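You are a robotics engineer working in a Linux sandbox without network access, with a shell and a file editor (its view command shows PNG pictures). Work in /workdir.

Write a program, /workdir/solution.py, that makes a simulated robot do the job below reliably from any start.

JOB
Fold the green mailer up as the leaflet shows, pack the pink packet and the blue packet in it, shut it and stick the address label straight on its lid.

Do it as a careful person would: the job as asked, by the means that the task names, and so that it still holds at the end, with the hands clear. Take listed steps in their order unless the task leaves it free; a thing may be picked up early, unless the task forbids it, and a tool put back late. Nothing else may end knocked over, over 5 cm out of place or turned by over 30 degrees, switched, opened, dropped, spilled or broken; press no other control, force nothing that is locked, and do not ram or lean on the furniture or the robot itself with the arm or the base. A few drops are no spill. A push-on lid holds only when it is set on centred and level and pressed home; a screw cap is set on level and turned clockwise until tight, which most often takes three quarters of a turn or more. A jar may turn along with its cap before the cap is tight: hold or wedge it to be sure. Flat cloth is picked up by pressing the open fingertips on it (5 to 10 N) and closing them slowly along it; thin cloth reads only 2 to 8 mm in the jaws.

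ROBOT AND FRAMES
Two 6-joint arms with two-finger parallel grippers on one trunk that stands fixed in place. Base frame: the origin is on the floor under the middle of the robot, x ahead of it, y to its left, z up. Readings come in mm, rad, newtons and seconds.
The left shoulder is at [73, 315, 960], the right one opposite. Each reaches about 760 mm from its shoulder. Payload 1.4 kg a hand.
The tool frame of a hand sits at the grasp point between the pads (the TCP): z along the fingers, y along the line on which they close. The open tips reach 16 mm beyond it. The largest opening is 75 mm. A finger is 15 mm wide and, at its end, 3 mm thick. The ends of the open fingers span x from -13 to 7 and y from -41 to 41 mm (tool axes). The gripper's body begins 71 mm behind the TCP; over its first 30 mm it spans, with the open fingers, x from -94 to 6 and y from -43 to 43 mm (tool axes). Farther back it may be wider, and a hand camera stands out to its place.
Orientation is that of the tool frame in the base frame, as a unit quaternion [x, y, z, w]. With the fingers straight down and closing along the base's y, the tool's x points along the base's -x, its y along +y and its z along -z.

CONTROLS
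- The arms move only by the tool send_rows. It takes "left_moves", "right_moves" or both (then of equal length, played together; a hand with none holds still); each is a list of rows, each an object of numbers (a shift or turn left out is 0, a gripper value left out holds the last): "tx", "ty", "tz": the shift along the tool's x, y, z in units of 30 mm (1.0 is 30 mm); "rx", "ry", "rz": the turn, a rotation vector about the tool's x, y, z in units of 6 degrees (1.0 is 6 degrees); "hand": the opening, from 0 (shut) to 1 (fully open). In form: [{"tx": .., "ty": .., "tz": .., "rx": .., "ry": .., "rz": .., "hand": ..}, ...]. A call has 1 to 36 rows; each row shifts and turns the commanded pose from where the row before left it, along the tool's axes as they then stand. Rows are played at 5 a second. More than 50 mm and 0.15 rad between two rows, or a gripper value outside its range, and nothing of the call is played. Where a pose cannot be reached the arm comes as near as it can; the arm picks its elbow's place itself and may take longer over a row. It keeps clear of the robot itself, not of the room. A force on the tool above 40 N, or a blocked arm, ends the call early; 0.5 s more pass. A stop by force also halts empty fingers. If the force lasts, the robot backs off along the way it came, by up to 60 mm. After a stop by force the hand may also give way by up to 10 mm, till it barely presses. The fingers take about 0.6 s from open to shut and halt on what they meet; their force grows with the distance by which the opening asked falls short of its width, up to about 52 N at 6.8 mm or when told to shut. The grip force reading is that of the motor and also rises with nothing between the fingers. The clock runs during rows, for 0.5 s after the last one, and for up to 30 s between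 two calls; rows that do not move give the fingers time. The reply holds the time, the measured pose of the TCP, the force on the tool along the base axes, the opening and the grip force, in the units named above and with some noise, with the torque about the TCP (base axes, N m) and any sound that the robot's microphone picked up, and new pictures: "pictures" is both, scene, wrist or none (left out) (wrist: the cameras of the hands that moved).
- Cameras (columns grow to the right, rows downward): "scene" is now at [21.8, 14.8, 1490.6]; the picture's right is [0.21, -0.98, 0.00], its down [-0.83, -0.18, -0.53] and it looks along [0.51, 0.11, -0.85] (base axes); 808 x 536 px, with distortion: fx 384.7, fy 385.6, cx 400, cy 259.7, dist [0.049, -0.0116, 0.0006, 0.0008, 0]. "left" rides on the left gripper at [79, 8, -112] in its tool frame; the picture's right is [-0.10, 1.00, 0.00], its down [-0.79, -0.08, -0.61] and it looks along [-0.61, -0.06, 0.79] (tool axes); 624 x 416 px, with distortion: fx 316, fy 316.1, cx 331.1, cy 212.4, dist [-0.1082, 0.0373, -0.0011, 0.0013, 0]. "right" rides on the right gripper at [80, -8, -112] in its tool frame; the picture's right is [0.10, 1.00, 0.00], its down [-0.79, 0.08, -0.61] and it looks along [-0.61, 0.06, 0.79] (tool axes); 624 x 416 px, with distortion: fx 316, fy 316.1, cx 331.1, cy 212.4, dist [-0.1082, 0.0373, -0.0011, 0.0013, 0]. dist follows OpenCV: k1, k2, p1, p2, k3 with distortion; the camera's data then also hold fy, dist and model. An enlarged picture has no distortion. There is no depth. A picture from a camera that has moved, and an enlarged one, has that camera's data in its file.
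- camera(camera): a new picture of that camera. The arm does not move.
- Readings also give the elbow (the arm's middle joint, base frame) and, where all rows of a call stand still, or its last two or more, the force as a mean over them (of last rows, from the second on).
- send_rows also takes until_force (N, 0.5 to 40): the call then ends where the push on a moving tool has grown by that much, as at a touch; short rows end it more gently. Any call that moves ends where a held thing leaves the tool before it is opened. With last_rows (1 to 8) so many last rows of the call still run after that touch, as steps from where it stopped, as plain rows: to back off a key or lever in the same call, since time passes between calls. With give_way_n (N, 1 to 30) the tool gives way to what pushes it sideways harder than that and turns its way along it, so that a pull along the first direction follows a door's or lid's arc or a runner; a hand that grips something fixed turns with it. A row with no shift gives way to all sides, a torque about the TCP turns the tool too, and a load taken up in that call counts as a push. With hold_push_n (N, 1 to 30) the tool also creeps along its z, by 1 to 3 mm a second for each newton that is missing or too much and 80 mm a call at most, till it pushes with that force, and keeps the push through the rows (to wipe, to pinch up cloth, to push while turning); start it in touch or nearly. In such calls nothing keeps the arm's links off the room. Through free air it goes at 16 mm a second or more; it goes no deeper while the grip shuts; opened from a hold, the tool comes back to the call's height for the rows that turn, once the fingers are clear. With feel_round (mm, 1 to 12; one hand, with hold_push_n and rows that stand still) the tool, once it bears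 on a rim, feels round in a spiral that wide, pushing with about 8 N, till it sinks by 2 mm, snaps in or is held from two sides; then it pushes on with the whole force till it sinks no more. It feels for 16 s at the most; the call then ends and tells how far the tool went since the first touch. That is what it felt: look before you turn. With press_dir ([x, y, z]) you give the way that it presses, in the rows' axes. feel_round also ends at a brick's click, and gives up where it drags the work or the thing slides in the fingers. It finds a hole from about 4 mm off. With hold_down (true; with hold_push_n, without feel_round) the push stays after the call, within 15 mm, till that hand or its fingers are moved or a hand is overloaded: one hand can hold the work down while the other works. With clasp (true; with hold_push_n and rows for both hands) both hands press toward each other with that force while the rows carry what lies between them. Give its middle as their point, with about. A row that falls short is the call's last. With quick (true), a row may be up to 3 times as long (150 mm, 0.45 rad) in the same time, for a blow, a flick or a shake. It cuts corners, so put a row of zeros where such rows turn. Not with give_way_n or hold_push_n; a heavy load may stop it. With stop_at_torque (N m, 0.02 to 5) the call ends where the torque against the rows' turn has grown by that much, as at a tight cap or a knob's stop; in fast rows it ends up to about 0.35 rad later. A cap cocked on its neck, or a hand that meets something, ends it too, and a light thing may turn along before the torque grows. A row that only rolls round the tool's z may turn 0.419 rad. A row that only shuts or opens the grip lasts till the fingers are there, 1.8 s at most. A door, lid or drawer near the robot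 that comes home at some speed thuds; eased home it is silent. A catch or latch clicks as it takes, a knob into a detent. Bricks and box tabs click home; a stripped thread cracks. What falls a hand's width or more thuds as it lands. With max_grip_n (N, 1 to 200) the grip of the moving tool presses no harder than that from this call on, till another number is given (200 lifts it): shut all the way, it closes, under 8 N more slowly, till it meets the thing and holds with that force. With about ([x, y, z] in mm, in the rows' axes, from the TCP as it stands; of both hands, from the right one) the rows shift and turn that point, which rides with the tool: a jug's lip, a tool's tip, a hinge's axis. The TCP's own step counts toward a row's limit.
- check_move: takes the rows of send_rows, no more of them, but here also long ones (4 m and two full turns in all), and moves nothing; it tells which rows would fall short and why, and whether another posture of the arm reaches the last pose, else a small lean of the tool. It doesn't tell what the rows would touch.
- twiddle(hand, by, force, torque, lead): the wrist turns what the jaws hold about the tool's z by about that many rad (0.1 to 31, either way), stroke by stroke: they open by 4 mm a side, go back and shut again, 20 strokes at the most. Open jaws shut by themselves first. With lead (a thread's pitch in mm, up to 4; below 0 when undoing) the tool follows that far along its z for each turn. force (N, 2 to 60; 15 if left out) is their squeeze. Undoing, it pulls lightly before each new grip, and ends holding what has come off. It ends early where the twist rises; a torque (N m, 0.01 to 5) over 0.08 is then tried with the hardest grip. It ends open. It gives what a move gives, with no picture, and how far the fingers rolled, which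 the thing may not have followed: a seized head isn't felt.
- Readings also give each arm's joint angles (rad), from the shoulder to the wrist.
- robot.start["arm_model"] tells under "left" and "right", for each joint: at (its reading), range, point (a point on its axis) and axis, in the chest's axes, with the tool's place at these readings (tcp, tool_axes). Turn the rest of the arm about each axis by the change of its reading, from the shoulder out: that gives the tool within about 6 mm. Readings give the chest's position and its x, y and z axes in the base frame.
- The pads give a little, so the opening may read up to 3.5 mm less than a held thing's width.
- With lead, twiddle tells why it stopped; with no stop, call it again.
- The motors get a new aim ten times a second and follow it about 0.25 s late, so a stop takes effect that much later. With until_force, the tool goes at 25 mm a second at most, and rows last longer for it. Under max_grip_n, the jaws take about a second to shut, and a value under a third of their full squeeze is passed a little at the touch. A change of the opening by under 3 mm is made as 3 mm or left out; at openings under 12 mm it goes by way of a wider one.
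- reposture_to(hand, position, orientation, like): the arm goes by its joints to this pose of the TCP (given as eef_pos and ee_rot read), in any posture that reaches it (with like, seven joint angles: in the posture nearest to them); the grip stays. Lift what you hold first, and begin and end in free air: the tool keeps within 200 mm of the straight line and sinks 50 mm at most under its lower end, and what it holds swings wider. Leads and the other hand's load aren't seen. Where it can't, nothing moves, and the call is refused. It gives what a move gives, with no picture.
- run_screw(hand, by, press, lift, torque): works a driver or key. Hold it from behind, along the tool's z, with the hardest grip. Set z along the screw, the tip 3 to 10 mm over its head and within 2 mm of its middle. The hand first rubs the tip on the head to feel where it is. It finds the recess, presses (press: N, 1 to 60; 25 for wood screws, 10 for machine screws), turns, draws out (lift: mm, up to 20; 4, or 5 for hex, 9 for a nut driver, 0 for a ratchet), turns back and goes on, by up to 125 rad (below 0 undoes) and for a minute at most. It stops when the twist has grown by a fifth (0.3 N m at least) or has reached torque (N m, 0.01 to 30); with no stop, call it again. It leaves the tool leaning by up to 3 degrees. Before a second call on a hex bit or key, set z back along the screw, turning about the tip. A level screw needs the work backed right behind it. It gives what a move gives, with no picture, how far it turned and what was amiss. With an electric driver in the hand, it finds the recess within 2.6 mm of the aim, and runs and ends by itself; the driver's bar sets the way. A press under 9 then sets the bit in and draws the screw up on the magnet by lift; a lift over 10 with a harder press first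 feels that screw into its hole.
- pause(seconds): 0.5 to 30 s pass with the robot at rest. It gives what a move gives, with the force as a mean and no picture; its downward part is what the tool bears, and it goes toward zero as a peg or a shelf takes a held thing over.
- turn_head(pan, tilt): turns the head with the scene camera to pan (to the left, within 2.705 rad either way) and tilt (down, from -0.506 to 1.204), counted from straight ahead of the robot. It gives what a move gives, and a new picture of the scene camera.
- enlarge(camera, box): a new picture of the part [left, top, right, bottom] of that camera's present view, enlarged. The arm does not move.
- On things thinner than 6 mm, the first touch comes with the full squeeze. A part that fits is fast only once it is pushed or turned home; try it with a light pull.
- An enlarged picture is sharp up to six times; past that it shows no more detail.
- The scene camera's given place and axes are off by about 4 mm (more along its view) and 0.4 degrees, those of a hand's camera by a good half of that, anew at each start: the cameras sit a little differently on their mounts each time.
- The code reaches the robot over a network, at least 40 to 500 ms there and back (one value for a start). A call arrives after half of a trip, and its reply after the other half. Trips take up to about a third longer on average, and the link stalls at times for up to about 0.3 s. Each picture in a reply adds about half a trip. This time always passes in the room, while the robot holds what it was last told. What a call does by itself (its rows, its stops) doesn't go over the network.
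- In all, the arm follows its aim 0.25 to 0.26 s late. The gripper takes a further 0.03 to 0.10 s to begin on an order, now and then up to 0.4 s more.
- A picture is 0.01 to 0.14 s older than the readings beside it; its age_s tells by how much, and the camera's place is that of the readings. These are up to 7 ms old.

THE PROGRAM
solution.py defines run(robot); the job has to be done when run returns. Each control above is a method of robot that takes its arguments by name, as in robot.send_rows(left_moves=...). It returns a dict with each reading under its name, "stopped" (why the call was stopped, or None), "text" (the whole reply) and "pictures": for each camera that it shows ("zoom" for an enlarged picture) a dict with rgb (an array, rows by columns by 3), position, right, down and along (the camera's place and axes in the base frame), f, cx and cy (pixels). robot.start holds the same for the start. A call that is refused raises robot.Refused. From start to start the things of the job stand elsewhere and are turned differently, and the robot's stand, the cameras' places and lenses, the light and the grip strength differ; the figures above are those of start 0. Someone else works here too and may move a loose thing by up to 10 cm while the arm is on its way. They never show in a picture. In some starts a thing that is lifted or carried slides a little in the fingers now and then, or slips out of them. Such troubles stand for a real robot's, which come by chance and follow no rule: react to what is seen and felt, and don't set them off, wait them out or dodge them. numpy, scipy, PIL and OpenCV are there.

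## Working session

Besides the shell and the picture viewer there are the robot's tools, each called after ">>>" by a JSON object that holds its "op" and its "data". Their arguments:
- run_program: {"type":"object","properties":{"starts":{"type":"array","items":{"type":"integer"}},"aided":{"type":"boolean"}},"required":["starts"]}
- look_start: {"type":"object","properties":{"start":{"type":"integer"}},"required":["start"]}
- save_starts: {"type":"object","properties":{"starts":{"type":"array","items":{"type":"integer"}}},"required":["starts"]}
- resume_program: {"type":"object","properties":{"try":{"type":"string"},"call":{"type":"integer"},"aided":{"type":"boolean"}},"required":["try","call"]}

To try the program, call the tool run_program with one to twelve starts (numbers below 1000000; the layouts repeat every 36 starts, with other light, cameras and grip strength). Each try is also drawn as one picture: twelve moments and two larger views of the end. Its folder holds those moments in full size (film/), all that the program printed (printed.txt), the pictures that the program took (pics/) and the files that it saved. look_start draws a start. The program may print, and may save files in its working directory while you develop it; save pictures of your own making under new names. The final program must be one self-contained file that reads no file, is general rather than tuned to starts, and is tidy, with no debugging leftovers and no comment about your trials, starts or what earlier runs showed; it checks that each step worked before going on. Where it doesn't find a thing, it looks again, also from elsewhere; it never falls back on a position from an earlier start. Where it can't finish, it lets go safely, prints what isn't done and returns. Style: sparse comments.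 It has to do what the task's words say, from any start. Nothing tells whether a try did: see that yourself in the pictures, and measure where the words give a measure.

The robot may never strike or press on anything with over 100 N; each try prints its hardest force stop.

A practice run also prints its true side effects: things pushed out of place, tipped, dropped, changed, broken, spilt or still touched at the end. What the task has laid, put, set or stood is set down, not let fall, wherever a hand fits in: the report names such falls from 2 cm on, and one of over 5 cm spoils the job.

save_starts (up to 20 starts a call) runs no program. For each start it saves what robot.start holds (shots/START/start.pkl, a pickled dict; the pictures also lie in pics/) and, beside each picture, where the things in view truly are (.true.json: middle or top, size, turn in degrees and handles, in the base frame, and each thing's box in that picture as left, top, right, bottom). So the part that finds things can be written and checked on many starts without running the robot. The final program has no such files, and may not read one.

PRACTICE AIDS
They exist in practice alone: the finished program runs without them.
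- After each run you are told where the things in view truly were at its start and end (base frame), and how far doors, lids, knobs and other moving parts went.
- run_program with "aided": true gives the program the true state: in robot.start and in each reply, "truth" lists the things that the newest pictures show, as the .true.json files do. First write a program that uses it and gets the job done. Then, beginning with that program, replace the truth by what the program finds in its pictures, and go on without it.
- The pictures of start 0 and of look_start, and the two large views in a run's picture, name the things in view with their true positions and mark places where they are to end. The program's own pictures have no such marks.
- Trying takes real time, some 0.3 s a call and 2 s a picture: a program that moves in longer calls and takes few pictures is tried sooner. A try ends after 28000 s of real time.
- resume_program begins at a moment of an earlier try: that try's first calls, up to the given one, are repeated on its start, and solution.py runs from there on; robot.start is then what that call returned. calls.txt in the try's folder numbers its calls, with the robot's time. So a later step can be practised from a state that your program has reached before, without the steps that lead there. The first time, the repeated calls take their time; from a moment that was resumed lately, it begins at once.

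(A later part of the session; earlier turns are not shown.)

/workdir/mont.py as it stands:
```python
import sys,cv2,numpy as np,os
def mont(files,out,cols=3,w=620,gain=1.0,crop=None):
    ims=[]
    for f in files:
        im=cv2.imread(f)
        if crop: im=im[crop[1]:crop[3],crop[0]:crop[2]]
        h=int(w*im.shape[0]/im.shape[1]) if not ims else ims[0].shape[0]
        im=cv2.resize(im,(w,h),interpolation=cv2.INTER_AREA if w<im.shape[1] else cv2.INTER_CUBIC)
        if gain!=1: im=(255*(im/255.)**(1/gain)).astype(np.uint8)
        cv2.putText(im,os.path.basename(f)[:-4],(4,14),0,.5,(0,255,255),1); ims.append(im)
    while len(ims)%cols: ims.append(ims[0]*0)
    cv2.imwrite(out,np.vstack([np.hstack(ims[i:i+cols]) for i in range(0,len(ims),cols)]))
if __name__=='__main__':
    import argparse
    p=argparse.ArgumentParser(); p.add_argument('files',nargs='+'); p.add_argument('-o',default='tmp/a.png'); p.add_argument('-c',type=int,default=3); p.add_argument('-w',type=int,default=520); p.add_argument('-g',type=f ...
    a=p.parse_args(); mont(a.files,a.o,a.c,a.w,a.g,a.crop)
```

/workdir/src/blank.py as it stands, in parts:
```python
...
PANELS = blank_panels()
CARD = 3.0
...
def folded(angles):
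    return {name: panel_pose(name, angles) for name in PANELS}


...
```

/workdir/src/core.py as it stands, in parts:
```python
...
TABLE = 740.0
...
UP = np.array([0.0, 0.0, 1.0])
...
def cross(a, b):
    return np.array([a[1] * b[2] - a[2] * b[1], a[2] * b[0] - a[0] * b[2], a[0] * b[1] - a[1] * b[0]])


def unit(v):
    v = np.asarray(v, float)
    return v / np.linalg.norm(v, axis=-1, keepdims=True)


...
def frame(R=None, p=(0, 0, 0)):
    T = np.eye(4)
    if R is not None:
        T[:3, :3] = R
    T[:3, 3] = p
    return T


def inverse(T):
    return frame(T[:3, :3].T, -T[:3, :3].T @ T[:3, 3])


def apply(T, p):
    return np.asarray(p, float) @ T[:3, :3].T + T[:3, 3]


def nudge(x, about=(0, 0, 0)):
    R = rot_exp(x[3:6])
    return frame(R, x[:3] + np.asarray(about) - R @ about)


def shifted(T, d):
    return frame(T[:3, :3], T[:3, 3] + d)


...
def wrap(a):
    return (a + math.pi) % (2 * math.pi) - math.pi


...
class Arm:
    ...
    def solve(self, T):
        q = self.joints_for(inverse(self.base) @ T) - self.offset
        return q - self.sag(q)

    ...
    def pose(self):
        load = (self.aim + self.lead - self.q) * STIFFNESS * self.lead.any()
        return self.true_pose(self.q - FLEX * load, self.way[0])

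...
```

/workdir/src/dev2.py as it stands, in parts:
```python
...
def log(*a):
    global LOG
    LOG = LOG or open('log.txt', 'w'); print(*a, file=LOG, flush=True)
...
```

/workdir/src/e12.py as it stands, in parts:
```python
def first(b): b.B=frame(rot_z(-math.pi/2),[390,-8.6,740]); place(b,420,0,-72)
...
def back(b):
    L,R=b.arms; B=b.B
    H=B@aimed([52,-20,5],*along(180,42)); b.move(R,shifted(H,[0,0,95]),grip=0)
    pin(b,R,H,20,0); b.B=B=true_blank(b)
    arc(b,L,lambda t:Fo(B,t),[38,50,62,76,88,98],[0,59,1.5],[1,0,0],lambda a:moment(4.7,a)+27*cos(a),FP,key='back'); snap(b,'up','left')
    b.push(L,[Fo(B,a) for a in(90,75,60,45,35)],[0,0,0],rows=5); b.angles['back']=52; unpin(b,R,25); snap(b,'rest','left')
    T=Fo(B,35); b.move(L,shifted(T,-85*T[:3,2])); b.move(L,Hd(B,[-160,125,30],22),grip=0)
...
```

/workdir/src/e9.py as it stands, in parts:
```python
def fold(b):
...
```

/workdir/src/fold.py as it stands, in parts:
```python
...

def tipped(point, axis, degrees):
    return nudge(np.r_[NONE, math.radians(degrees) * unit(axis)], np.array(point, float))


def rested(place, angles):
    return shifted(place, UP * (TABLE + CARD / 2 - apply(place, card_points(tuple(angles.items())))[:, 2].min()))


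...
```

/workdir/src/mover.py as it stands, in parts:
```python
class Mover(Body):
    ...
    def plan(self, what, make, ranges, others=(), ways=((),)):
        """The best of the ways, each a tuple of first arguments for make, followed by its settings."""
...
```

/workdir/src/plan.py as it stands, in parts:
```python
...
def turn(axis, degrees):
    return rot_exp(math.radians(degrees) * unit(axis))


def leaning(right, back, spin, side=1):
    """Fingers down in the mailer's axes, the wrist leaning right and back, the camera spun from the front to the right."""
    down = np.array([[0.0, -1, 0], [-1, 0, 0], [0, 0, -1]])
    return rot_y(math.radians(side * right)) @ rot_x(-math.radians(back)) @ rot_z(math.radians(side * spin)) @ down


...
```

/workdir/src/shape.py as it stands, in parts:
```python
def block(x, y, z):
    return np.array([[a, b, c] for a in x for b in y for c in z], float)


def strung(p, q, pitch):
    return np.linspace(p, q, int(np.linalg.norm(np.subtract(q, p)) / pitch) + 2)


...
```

View /workdir/tmp/a.png

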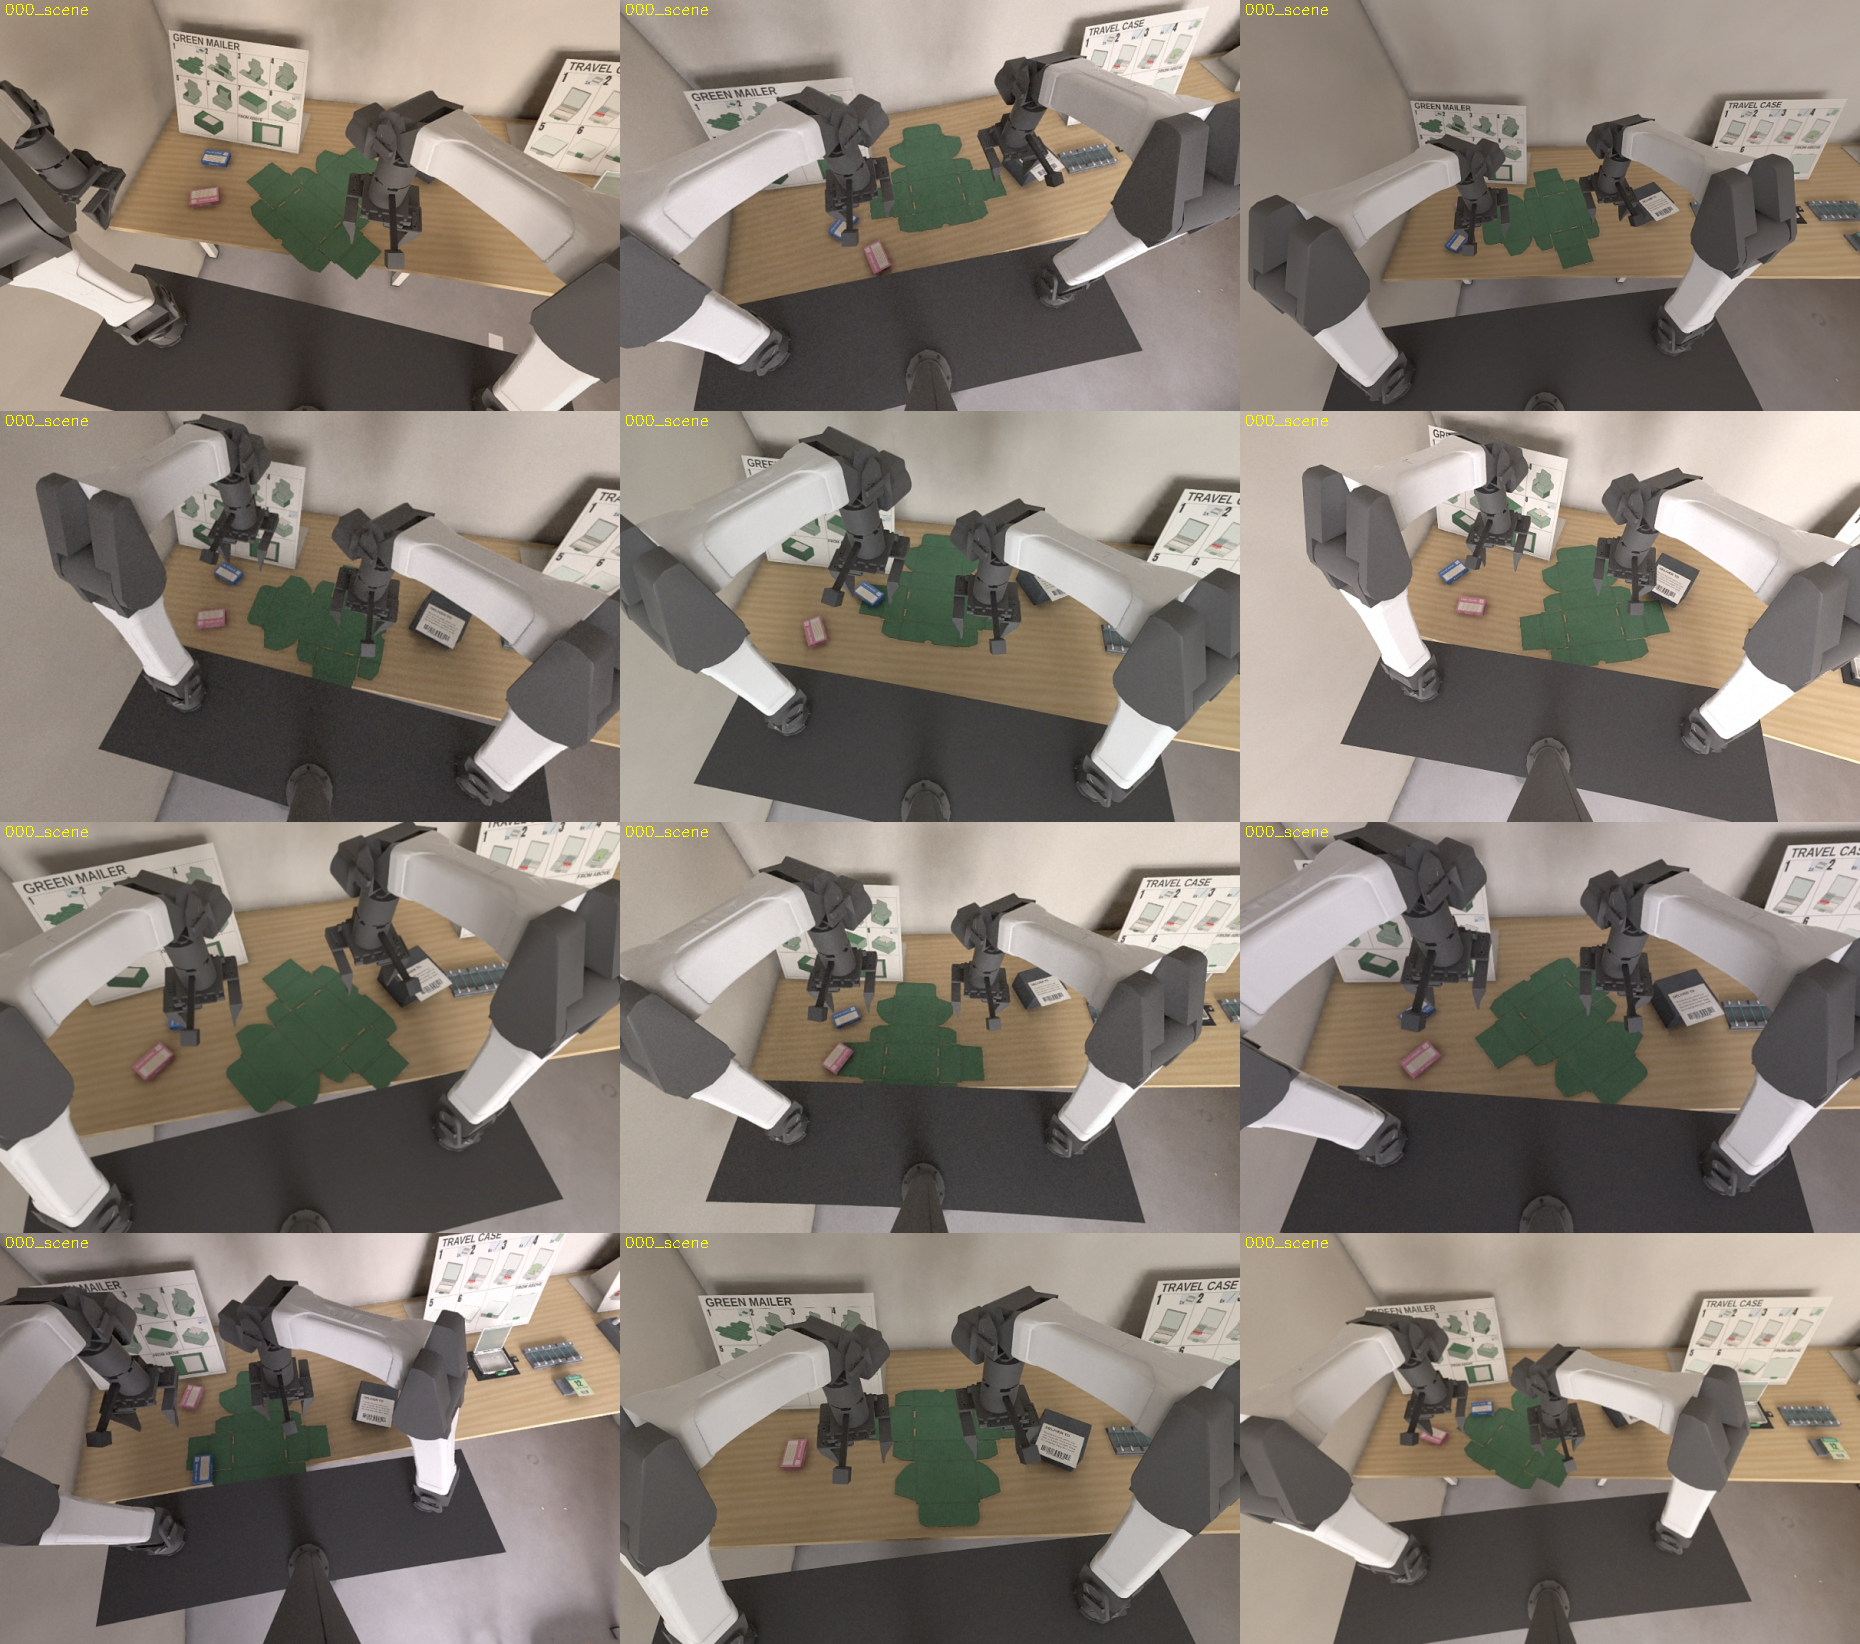

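```bash
cd /workdir && ls runs/051_start25/pics | head -8; ls runs/0[4-7]*_start25/pics/*zoom.png | wc -l; ls runs/0[4-7]*/pics/*zoom.true.json | wc -l; cat runs/051_start25/pics/$(ls runs/051_start25/pics | grep zoom.json | head -1); echo; grep -c . runs/0[4-6]*/log.txt | tr '\n' ' ' | sed 's/runs.//g;s/_start25.log.txt//g'; python3 mont.py $(ls runs/051_start25/s*look.png | head -3) $(ls runs/052_start25/s*look.png | tail -2 | head -1) $(ls runs/055_start25/s*look.png | tail -1) $(ls runs/061_start25/s*look.png | head -1) -c 3 -w 620
```

```text
098_scene.json
098_scene.png
100_zoom.json
100_zoom.png
124_right.json
124_right.png
130_zoom.json
130_zoom.png
154
0
{"position": [22.4, -3.2, 1489.7], "right": [-0.0467, -0.9989, 0.0], "down": [-0.8555, 0.04, -0.5163], "along": [0.5158, -0.0241, -0.8564], "f": 1010.8, "cx": 436.0, "cy": 287.3, "age_s": 0.045}
040:76 041:32 042:41 044:39 045:14 046:122 047:18 048:24 049:84 050:142 051:58 052:122 053:61 054:46 055:68 056:102 057:12 058:21 059:109 060:59 061:99 062:30 063:25 064:15 065:20 066:26 067:25 068_start133/log.txt:8 068:18 068_start61/log.txt:14 068_start97/log.txt:14 069:20 069_start61/log.txt:20 ls: cannot access 'runs/0[4-7]*/pics/*zoom.true.json': No such file or directory
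```

View /workdir/tmp/a.png

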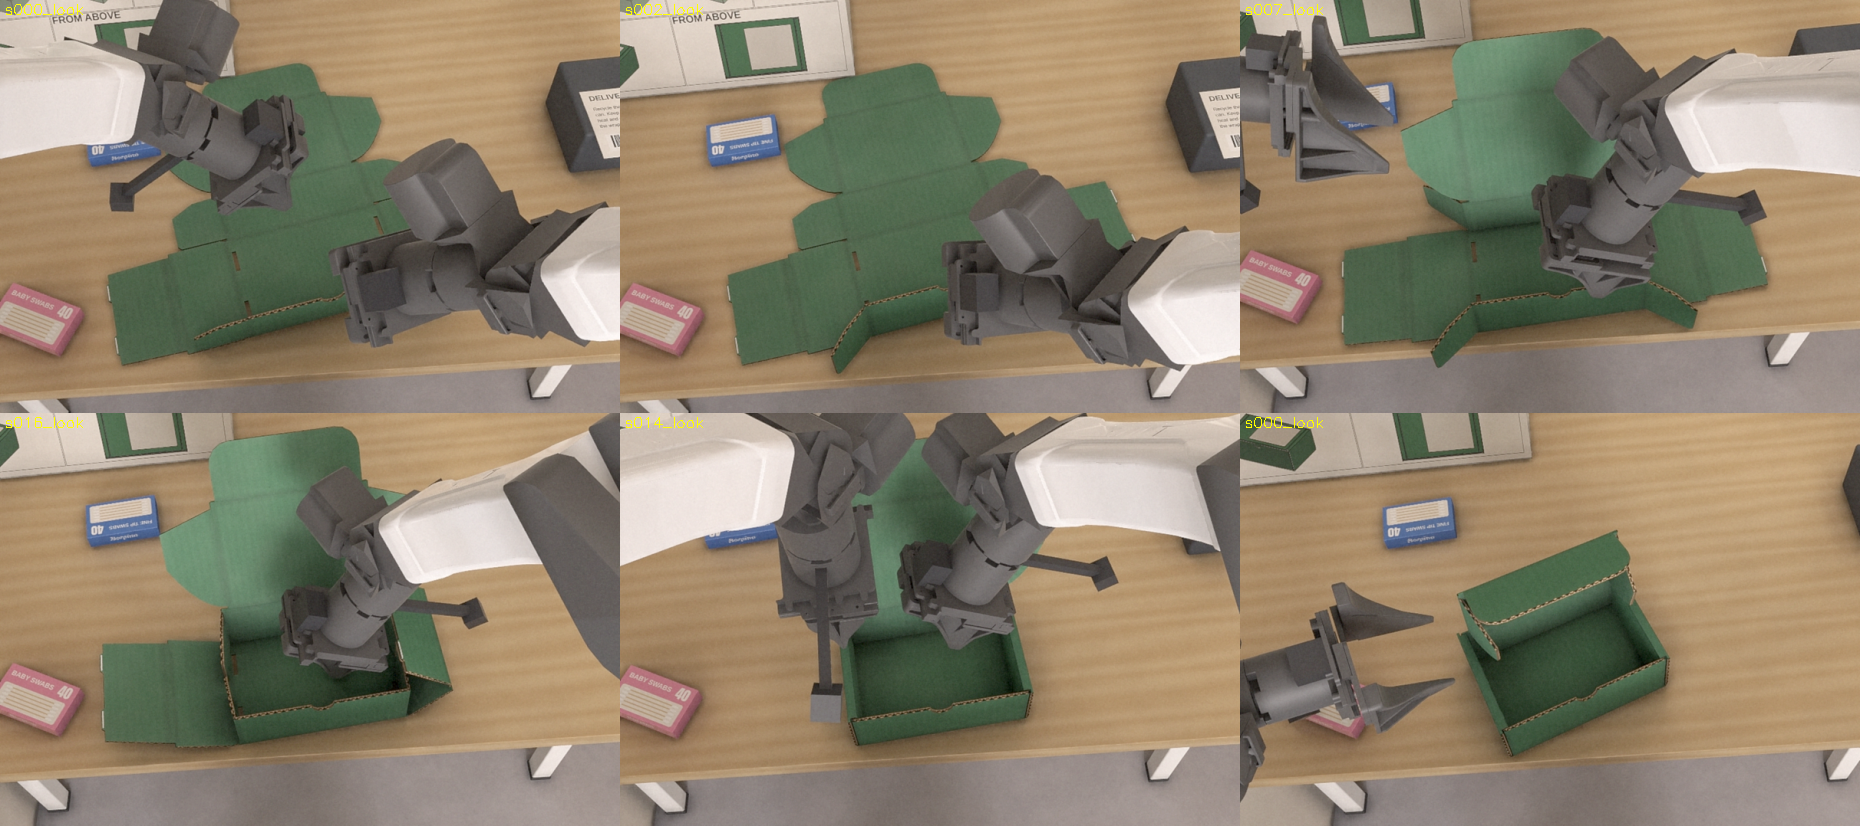

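```bash
cd /workdir && cat > src/sight.py <<'E'
def tint(rgb, colour):
    """Above zero where a pixel has the colour."""
    r, g, b = np.moveaxis(rgb, -1, 0)
    excess, least = {"green": (g - np.maximum(r, b), 0.11), "blue": (b - np.maximum(r, g), 0.25),
                     "pink": (np.minimum((r + b) / 2 - g, r - b), 0.16)}[colour]
    return excess / ((r + g + b) / 3 + 15) - least


class Chart:
    """A level grid of points, to which pictures are mapped."""

    def __init__(self, low, high, pitch, height=TABLE):
        self.low, self.pitch, self.height = np.array(low[:2], float), pitch, height
        x, y = np.meshgrid(*(np.arange(a, b, pitch) for a, b in zip(self.low, high)))
        self.points = np.dstack([x, y, np.full(x.shape, height)])

    def cells(self, points):
        return (np.asarray(points)[..., :2] - self.low) / self.pitch

    def shadow(self, solids, eye):
        """The cells that these convex solids hide from the eye."""
        mask = np.zeros(self.points.shape[:2], np.uint8)
        for points in solids:
            cast = eye + (points - eye) * (self.height - eye[2]) / np.minimum(points[:, 2:] - eye[2], -1)
            cv2.fillConvexPoly(mask, cv2.convexHull((8 * self.cells(cast)).astype(np.int32)), 1, shift=3)
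        return mask > 0

    def patches(self, mask, least):
        """The points of each connected patch of at least that area, the largest first."""
        count, index = cv2.connectedComponents(mask.astype(np.uint8), connectivity=4)
        areas = np.bincount(index.ravel()) * self.pitch ** 2
        return [self.points[index == i, :2].astype(np.float32) for i in np.argsort(-areas) if i and areas[i] > least]


class View:
    """A picture with the pose of its camera."""

    def __init__(self, picture, correction):
        axes = Rotation.from_matrix(np.transpose([picture[axis] for axis in ("right", "down", "along")])).as_matrix()
        self.correction, self.pose = correction, correction @ frame(axes, picture["position"])
        self.eye = self.pose[:3, 3]
        self.focus, self.centre = np.array([picture["f"], picture.get("fy", picture["f"])]), (picture["cx"], picture["cy"])
        self.lens = picture.get("dist", np.zeros(5))
        self.rgb = cv2.GaussianBlur(np.float32(picture["rgb"]), (0, 0), 0.7)

    def project(self, points):
        local = apply(inverse(self.pose), points)
        x, y = np.moveaxis(np.clip(local[..., :2] / np.maximum(local[..., 2:], 1), -1.5, 1.5), -1, 0)
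        r, (k1, k2, p1, p2) = x * x + y * y, self.lens[:4]
        scale = 1 + r * (k1 + k2 * r) + 2 * (p1 * y + p2 * x)
        return np.float32(np.stack([x * scale + p2 * r, y * scale + p1 * r], -1) * self.focus + self.centre)

    def sample(self, points):
        """The colours at a grid of points; not a number where they are hidden or out of view."""
        return cv2.remap(self.rgb, self.project(points), None, cv2.INTER_LINEAR, borderValue=[np.nan] * 3)

    def hide(self, solids):
        mask = np.zeros(self.rgb.shape[:2], np.uint8)
        for points in solids:
            if ((points - self.eye) @ self.pose[:3, 2]).min() > 30:
                cv2.fillConvexPoly(mask, cv2.convexHull(self.project(points).astype(np.int32)), 1)
        self.rgb[cv2.dilate(mask, np.ones((11, 11))) > 0] = np.nan

    def edges(self, points, normals, reach):
        """How far along each normal the green ends, sought within `reach` pixels, and a pixel's size there."""
        pixel = (points - self.eye) @ self.pose[:3, 2] / self.focus[0]
        steps = np.arange(-reach, reach + 1.0)
        green = tint(self.sample(points[:, None] + (normals * pixel[:, None])[:, None] * steps[:, None]), "green")
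        inner, outer = green[:, :-1], green[:, 1:]
        found = np.where((inner > 0) & (outer <= 0), steps[:-1] + inner / np.maximum(inner - outer, 1e-6), np.inf)
        return found[np.arange(len(found)), np.abs(found).argmin(1)] * pixel, pixel


def panel_rim(name):
    """Points round a panel, the way out at each, and whether the edge is a cut one."""
    outline = np.array(PANELS[name][3], np.float32)
    sense = np.sign(cv2.contourArea(outline, True))
    rim = [(*point, *unit([q[1] - p[1], p[0] - q[0]]) * sense)
           for p, q in zip(outline, np.roll(outline, -1, 0)) for point in strung(p, q, 4.5)[1:-1]]
    points, out = np.hsplit(np.array(rim), 2)
    cut = [all(cv2.pointPolygonTest(np.float32(panel[3]), tuple(p), False) < 0 for panel in PANELS.values()) for p in points + out]
    return np.c_[points, np.zeros(len(rim))], np.c_[out, np.zeros(len(rim))], np.array(cut)


RIMS = {name: panel_rim(name) for name in PANELS}
BOUNDS = {name: ConvexHull(panel[3]).equations for name, panel in PANELS.items()}


def hangs_from(name, crease):
    return name is not None and (name == crease or hangs_from(PANELS[name][0], crease))


def card_solids(place, angles):
    return [apply(place @ T, [(u, v, CARD / 2) for u, v in PANELS[name][3]]) for name, T in folded(angles).items()]


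def first_hit(eye, points, poses):
    """Where the ray to each point meets the card, as a share of the way to the point."""
    nearest = np.full(len(points), np.inf)
    for name, T in poses.items():
        start = apply(inverse(T), eye)
        rays = apply(inverse(T), points) - start
        share = (CARD * (start[2] > 0) - start[2]) / rays[:, 2]
        inside = ((start + share[:, None] * rays)[:, :2] @ BOUNDS[name][:, :2].T + BOUNDS[name][:, 2]).max(1) < 0.3
        nearest = np.where(inside & (share > 0), np.minimum(nearest, share), nearest)
    return nearest


def contour(eye, place, angles):
    """Where the eye sees the green of the card end: the points, their normals and their panels' numbers."""
    poses, rows = {name: place @ T for name, T in folded(angles).items()}, []
    for number, (name, T) in enumerate(poses.items()):
        points, out, cut = RIMS[name]
        points, out = apply(T, points + CARD * UP * (apply(inverse(T), eye)[2] > 0)), out @ T[:3, :3].T
        rays = unit(points - eye)
        normals = unit(np.cross(rays, np.cross(T[:3, 2], out)))
        facing = (normals * out).sum(1)
        brown = cut & ((rays * out).sum(1) < -0.7)
        rows.append(np.c_[points, normals * np.sign(facing)[:, None], brown, np.full(len(cut), number)][np.abs(facing) > 0.06])
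    rows = np.concatenate(rows)
    behind = first_hit(eye, rows[:, :3] + 3.5 * rows[:, 3:6], poses)
    rows = rows[np.isinf(behind) | ((rows[:, 6] > 0) & (behind > 1.01))]
    return rows[:, :3], rows[:, 3:6], rows[:, 7].astype(int)


def locate(view, place, angles, yaws, reach):
    """The place, turned by one of the yaws and within reach of this one, where the card best covers the green."""
    middle = apply(place, [0, 55, 0])
    wide, close = Chart(middle - 280 - reach, middle + 280 + reach, 4), Chart(middle - 280, middle + 280, 4)
    green = np.float32(np.nan_to_num(np.sign(tint(view.sample(wide.points), "green"))))
    found = []
    for yaw in yaws:
        turned = tipped(middle, UP, yaw) @ place
        cover = cv2.matchTemplate(green, np.float32(close.shadow(card_solids(turned, angles), view.eye)), cv2.TM_CCORR)
        _, score, _, cell = cv2.minMaxLoc(cover)
        found.append((score, shifted(turned, [*(4 * np.array(cell) - reach), 0])))
    return max(found, key=lambda f: f[0])[1]


# `agreed` and `missed` count the visible points of the contour that do and do not lie on an edge in the picture.
Fit = namedtuple("Fit", "place angles information agreed missed")


def fit_card(view, place, angles, pivot=None):
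    """Fit the place and the angles of the loose creases; with a pivot the card may also leave the table."""
    loose = [name for name, angle in angles.items() if angle % 90]
    hangs = np.array([[hangs_from(name, crease) for crease in loose] for name in PANELS])
    lying = 1e-5 if pivot is None else 1
    prior = np.r_[30, 30, 30 * lying, 0.2 * lying, 0.2 * lying, 0.2, [0.08] * len(loose)] ** -2.0
    pivot, angles, total = place[:3, 3] if pivot is None else pivot, dict(angles), np.zeros(len(prior))
    for reach in (30, 24, 18, 13, 9, 7, 5, 4, 4):
        points, normals, panels = contour(view.eye, place, angles)
        offsets, pixel = view.edges(points, normals, reach)
        hinges = [(np.cross(place[:3, :3] @ axis, points - apply(place, point)) * normals).sum(1)
                  for point, axis in (crease_line(name, angles) for name in loose)]
        slopes = np.c_[normals, np.cross(points - pivot, normals), np.reshape(hinges, (-1, len(points))).T * hangs[panels]]
        found, step = np.isfinite(offsets), np.zeros(len(prior))
        slopes, wanted = slopes[found] / pixel[found, None], offsets[found] / pixel[found]
        for _ in range(5):
            weighted = slopes.T / (1 + ((wanted - slopes @ step) * 4 / reach) ** 2)
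            information = weighted @ slopes + np.diag(prior)
            step = np.linalg.solve(information, weighted @ wanted - prior * total)
        total += step
        place = nudge(step, pivot) @ place
        angles.update({name: angles[name] + math.degrees(change) for name, change in zip(loose, step[6:])})
    seen, close = np.isfinite(view.sample(points[None])[0, :, 0]), np.abs(offsets) < 2.5 * pixel
    return Fit(place, angles, information, (seen & close).sum(), (seen & ~close).sum())
E
python3 - <<'E'
s=open('/workdir/src/fold.py').read()
a=s.index('def tipped'); b=s.index('def rested')
t=s[a:b]; open('/workdir/src/fold.py','w').write(s[:a]+s[b:])
p=open('/workdir/src/plan.py').read(); open('/workdir/src/plan.py','w').write(p.replace('def leaning',t+'def leaning'))
E
cat > lib.py <<'E'
import os,sys,json,glob,pickle,time
def load(G,*parts):
    for n in parts: exec(compile(open(f'/workdir/src/{n}.py').read(),f'/workdir/src/{n}.py','exec'),G)
    G['np'].set_printoptions(precision=1,suppress=True,linewidth=170)
def truth(i):
    o={}
    for f in glob.glob(f'/workdir/shots/{i%36}/pics/*.true.json'):
        d=json.load(open(f))
        for t in (d if isinstance(d,list) else d.get('things',d)): o[t['name']]=t
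    return o
E
cat > tmp/p1.py <<'E'
import sys; sys.path.insert(0,'/workdir')
from lib import *; load(globals(),'core','blank','shape','plan','sight')
rows=[]
for i in range(36):
    s=pickle.load(open(f'shots/{i}/start.pkl','rb')); v=View(s['pictures']['scene'],np.eye(4)); t0=time.time()
    flat=dict.fromkeys(PANELS,0.); P=locate(v,frame(None,[450,-55,740]),flat,range(0,360,6),260); t1=time.time()
    f=fit_card(v,P,flat); t=truth(i)['green mailer']
    rows.append([*(f.place[:2,3]-t['centre'][:2]),np.degrees(wrap(np.arctan2(f.place[1,0],f.place[0,0])-np.radians(t['yaw']))),f.agreed,f.missed,t1-t0,time.time()-t1,v.focus[0]])
r=np.array(rows); print(r.min(0),r.max(0),r.std(0),sep='\n')
E
python3 tmp/p1.py
```

```text
[ -8.3 -10.   -1.5 151.    0.    0.1   0.  302.3]
[ 11.   12.5   0.8 340.  193.    0.2   0.1 424.4]
[ 4.3  4.7  0.5 44.8 44.8  0.   0.  41.4]
```

```bash
cd /workdir && cat > tmp/p2.py <<'E'
import sys; sys.path.insert(0,'/workdir')
from lib import *; load(globals(),'core','blank','shape','plan','sight')
def short(k): return k if isinstance(k,str) else 'LR'[k[1]>0]+''.join(w[0] for w in k[0].split())
N={short(k):k for k in PANELS}; rng=np.random.default_rng(1); ims=[]
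for run in (51,52,55,56,59,61):
    d=f'runs/{run:03d}_start25'; lines=[l for l in open(d+'/log.txt') if l[0]=='*']; pics=[f for f in sorted(glob.glob(d+'/pics/*.json'))][-len(lines):]
    for l,f in zip(lines,pics):
        if 'zoom' not in f or ' look ' not in l: continue
        m=re.search(r'green \[(-?\d+), (-?\d+), \d+\] (-?\d+)',l)
        c=json.load(open(f)); c['rgb']=cv2.imread(f[:-4]+'png')[:,:,::-1]; v=View(c,np.eye(4))
        A={**dict.fromkeys(PANELS,0.),**{N[k]:float(a) for k,a in re.findall(r'(\w+)=(-?\d+)',l)}}
        for s in(1,-1):
            if A['top',s]>80 and A['inner',s]>80: A.update({(k,s):90 for k in('outer','top','inner','front ear','back ear')},front=90,back=90)
        x,y,yaw=map(float,m.groups()); P=frame(turn(UP,yaw+rng.normal()*3),[x+rng.normal()*6,y+rng.normal()*6,740])
        B={k:a+rng.normal()*5*bool(a%90) for k,a in A.items()}; t0=time.time()
        F=fit_card(v,P,B)
        print(run,F.place[:2,3]-[x,y],'%.1f'%(np.degrees(np.arctan2(F.place[1,0],F.place[0,0]))-yaw),F.agreed,F.missed,' '.join('%s%+.0f>%+.0f'%(short(k),B[k]-A[k],F.angles[k]-A[k]) for k in A if A[k]%90),'%.2fs'%(time.time()-t0))
        im=c['rgb'][:,:,::-1].copy()
        for p in v.project(contour(v.eye,F.place,F.angles)[0]): cv2.circle(im,tuple(int(round(k)) for k in p),1,(0,0,255))
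        ims.append(im[:,100:700])
ims=ims[1::3][:6]; cv2.imwrite('tmp/a.png',np.vstack([np.hstack(ims[:3]),np.hstack(ims[3:])]))
E
python3 tmp/p2.py
```

```text
51 [-2.   0.5] 0.6 248 197 front+5>+1 0.05s
51 [-2.5  0.7] 0.5 297 146 front-14>+1 Rfe+1>+1 Lfe+3>-1 0.04s
51 [-1.   0.8] 0.0 352 107 front-0>-0 back+0>-0 lid+0>+0 Rfe+3>-1 Rbe+4>+4 Lfe+4>+0 Lbe-5>-2 0.05s
52 [-1.1  0.8] 0.0 379 76 front+1>-0 back-2>-0 lid+1>+0 Rfe-8>-1 Rbe+1>+1 Lfe+1>+0 Lbe+4>-2 0.05s
52 [-1.2  1.4] -0.0 401 59 front+4>-0 back+3>+2 lid-3>-3 Rfe+2>-0 Rbe+2>-2 Lfe+5>+6 Lbe-11>+2 0.05s
52 [-1.   0.7] 0.2 332 96 front+6>-0 back+2>+2 lid-4>-2 Rfe+9>+7 Rbe-1>+3 Lfe+0>+0 Lbe+0>+2 0.05s
52 [-0.5  1.5] -0.1 365 61 back-5>+2 lid-6>-2 Rfe-4>+5 Rbe-3>+3 Ro+3>-1 Lfe-1>-1 Lbe-4>+3 0.05s
52 [-0.9  0.2] 0.1 260 164 front+3>+0 back-2>+0 lid-1>-0 Rfe+1>+2 Rbe-6>-6 Ro-3>+3 Rt-5>-6 Ri-5>-5 Lfe-2>-2 Lbe+8>+1 0.05s
52 [-0.8  0.3] 0.7 375 57 front+4>-1 back+3>+1 lid+10>-0 Rfe-3>+7 Rbe-1>-1 Ro+1>+2 Rt-0>+3 Ri+1>-5 Lfe-8>-8 Lbe+4>+2 Lo-6>-0 0.05s
52 [-0.3  1.3] 0.4 184 216 front+4>-1 back-6>+2 lid-4>-1 Rfe-8>+4 Rbe+1>+3 Ri-14>-14 Lfe+0>+0 Lbe-8>-8 Lo+1>+1 Lt+3>+4 Li-5>-5 0.05s
55 [-0.4  1.5] -0.1 364 62 back-0>+2 lid-6>-2 Rfe-5>+5 Rbe-1>+3 Ro-3>-1 Lfe-1>-1 Lbe-6>+3 0.05s
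55 [-2.   0.5] 0.4 253 162 lid-6>-4 Lfe+2>+2 Lbe+1>+1 0.05s
55 [-0.9  0.8] 0.7 357 59 lid-8>-3 Lfe+3>+3 Lbe-2>+2 Lo+0>-0 0.05s
55 [-0.9  1.2] 0.4 229 179 lid+0>-1 0.05s
56 [-0.9  1.5] 0.6 256 173  0.04s
56 [-0.9  1.3] 0.2 261 164 Ri-4>+4 0.05s
56 [-1.7  0.7] 0.5 305 111 lid-5>-1 tuck-1>+1 Rw+6>+1 Lw+2>+0 0.05s
56 [ 3.6 -7.9] -3.3 0 240  0.04s
59 [-1.7  1.1] 0.4 253 151 lid+4>+9 Lw+3>+3 0.05s
59 [-0.9  1.6] 0.5 215 201 lid-0>+6 Lw+1>-4 0.05s
59 [-2.   1.7] 0.1 306 146 lid+5>-0 tuck+2>+0 Rw-11>+0 Lw+4>+2 0.05s
59 [-0.5  1.4] 0.1 220 188 Rw+7>+7 0.05s
59 [-0.6  1.8] -0.2 265 179 lid-2>+0 tuck+0>+1 Rw+5>+1 Lw+1>+0 0.05s
59 [-1.6  0.9] 0.6 192 173 lid+0>+4 tuck-1>-1 Rw+2>+2 Lw+1>+1 0.05s
59 [-1.8  0.5] 0.3 163 173 lid+5>+2 tuck+6>+7 Rw-6>-8 Lw+3>+3 0.05s
59 [-1.9  0.7] 0.2 166 170 lid-4>+2 tuck+3>+4 Rw-7>-10 Lw+4>+4 0.05s
61 [-0.6  1.7] -0.2 246 173 lid+0>+0 tuck+7>+5 Rw-6>+1 Rt-3>-3 Lw+3>-0 0.05s
61 [-2.7  2.7] 0.2 138 222 lid+2>+5 tuck-5>-5 Rw-6>-6 Lw+4>+4 0.04s
61 [-2.6  2.8] 0.1 123 182 lid-1>+1 tuck+9>+9 Rw+2>+2 Lw-9>-9 0.04s
```

View /workdir/tmp/a.png

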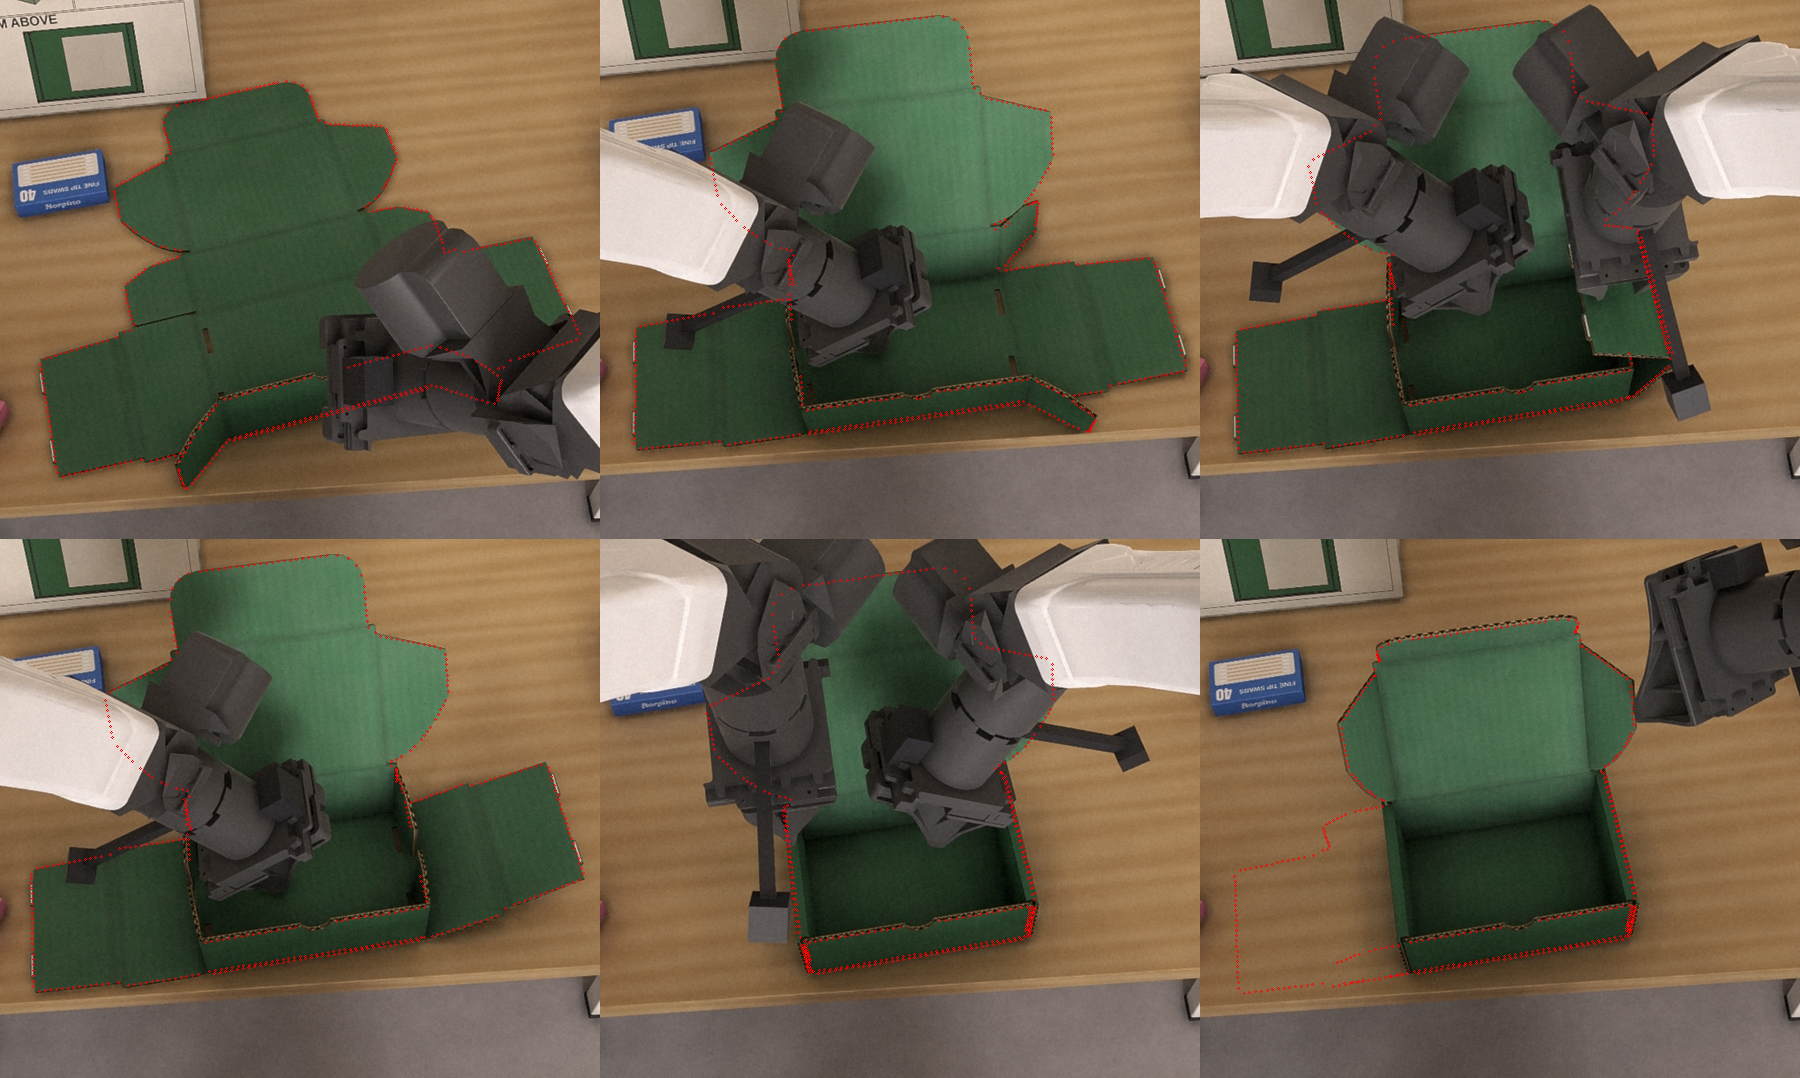

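```bash
cd /workdir && python3 - <<'E'
s=open('src/sight.py').read()
s=s.replace('''        normals = unit(np.cross(rays, np.cross(T[:3, 2], out)))
        facing = (normals * out).sum(1)
''','''        across = np.cross(rays, np.cross(T[:3, 2], out))
        normals = unit(across)
        facing = (normals * out).sum(1) * (np.linalg.norm(across, axis=1) > 0.5)
''')
s+='''

PACKET = block((-41, 41), (-25, 25), (-9, 9))
LABEL = block((-50, 50), (-46, 46), [0])
FEEDER = block((-60, 60), (-15, 96), (-75, 0))


def closed(mask, cells):
    return cv2.morphologyEx(np.uint8(mask), cv2.MORPH_CLOSE, cv2.getStructuringElement(cv2.MORPH_ELLIPSE, (cells, cells))) > 0


def rectangles(chart, mask, smallest, largest):
    """The poses of the patches of that size, with x along their length."""
    for points in chart.patches(mask, 0.5 * smallest[0] * smallest[1]):
        centre, size, yaw = cv2.minAreaRect(points)
        if np.all((smallest < -np.sort(np.negative(size))) & (-np.sort(np.negative(size)) < largest)):
            yield frame(turn(UP, yaw + 90 * (size[0] < size[1])), [*centre, chart.height])


def find_packet(view, area, colour):
    chart = Chart(*area, 1.5, TABLE + 9)
    return next(rectangles(chart, closed(tint(view.sample(chart.points), colour) > 0, 25), (76, 44), (104, 72)), None)


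def find_label(view, area, wood):
    """The pale rectangle that lies on the dark feeder, with y toward the feeder's back."""
    chart = Chart(*area, 1.5, TABLE + 75)
    shade = view.sample(chart.points) / wood
    pale, dark = (shade[..., 2] > 1.25 * shade[..., 0]) & (shade[..., 0] > 0.68), np.nan_to_num(np.sign(0.55 - shade[..., 0]))
    poses = [T @ frame(turn(UP, yaw)) for T in rectangles(chart, closed(pale, 5), (93, 85), (107, 99)) for yaw in (0, 90, 180, 270)]
    fits = [dark[chart.shadow([apply(T, FEEDER)], view.eye) & ~chart.shadow([apply(T, LABEL)], view.eye)].mean() for T in poses]
    return poses[np.argmax(fits)] if poses and max(fits) > 0.4 else None


def wood_colour(view, place):
    """The colour of the table round the mailer."""
    colours = view.sample(Chart(place[:3, 3] - [50, 350, 0], place[:3, 3] + [200, 350, 0], 8).points)
    return np.median(colours[colours[..., 0] > 1.35 * colours[..., 2]], axis=0)
'''
open('src/sight.py','w').write(s)
E
cat > tmp/p1.py <<'E'
import sys; sys.path.insert(0,'/workdir')
from lib import *; load(globals(),'core','blank','shape','plan','sight')
AREA=((140,-760),(900,760)); ims=[]
def err(P,t,mod): return 'none' if P is None else '?' if t is None else '%.0f %.0f %.0f'%(*(P[:2,3]-t['centre'][:2]-off),(np.degrees(np.arctan2(P[1,0],P[0,0]))-t['yaw']+mod/2)%mod-mod/2)
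for i in range(36):
    s=pickle.load(open(f'shots/{i}/start.pkl','rb')); v=View(s['pictures']['scene'],np.eye(4)); t0=time.time(); T=truth(i)
    flat=dict.fromkeys(PANELS,0.); P=fit_card(v,locate(v,frame(None,[450,-55,740]),flat,range(0,360,6),260),flat).place
    off=P[:2,3]-T['green mailer']['centre'][:2]; w=wood_colour(v,P)
    print(i,w.astype(int),'|',err(find_packet(v,AREA,'pink'),T.get('pink packet'),180),'|',err(find_packet(v,AREA,'blue'),T.get('blue packet'),180),'|',err(find_label(v,AREA,w),T.get('address label'),360))
    c=Chart(*AREA,4); sh=v.sample(c.points)/w; d=np.abs(sh/sh.mean(-1,keepdims=True)-1).max(-1)
    im=np.nan_to_num(v.sample(c.points))[...,::-1].astype(np.uint8); im[(d<.09)&(sh[...,0]>.45)]=(0,200,255); ims.append(im.transpose(1,0,2)[::-1,::-1])
cv2.imwrite('tmp/a.png',np.vstack([np.hstack(ims[k:k+4]) for k in range(0,24,4)]))
E
python3 tmp/p1.py
```

```text
0 [107  78  50] | -0 4 2 | 0 2 0 | none
1 [100  80  58] | -3 0 -0 | -4 0 1 | none
2 [113  89  62] | none | 0 -1 1 | none
3 [112  89  63] | -1 4 -0 | none | none
4 [97 76 51] | none | none | none
5 [91 71 48] | -4 3 2 | -0 3 -1 | none
6 [95 77 53] | -2 1 -0 | 0 1 -1 | none
7 [112  93  68] | -4 -2 -8 | 2 -5 0 | -242 -294 98
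8 [126 103  74] | -2 -1 -3 | none | none
9 [144 111  77] | -2 -1 1 | -3 -1 0 | none
10 [103  80  54] | -1 3 2 | none | none
11 [116  88  58] | none | none | none
12 [116  90  61] | 1 -1 -0 | none | none
13 [102  79  53] | 0 1 2 | 1 3 1 | none
14 [94 74 52] | -3 -3 -0 | none | none
15 [102  81  57] | -16 -10 -26 | none | none
16 [115  89  62] | -1 6 -0 | none | none
17 [97 75 54] | -2 1 0 | none | none
18 [125  98  68] | 2 5 1 | none | none
19 [125  92  63] | -1 5 -2 | none | none
20 [80 61 43] | 1 2 -0 | 2 2 2 | none
21 [109  84  59] | none | -2 -3 -3 | none
22 [121 103  78] | 3 -1 1 | none | none
23 [91 72 51] | -0 -0 -1 | none | none
24 [116  86  57] | 1 1 2 | none | none
25 [104  79  54] | -3 0 -0 | none | none
26 [102  84  57] | -10 -2 4 | none | none
27 [106  83  55] | 1 2 -0 | none | -1 -1 0
28 [128 100  68] | none | -1 0 -1 | none
29 [102  81  58] | -7 -3 2 | -8 -6 -1 | none
30 [95 78 54] | 2 -0 -1 | none | none
31 [112  83  54] | -1 2 1 | -1 2 -0 | none
32 [123  98  67] | -0 -1 -1 | none | -1 1 -0
33 [108  77  51] | -1 4 0 | none | none
34 [97 75 54] | -2 3 0 | none | none
35 [109  82  53] | -2 3 0 | -1 3 -0 | none
```

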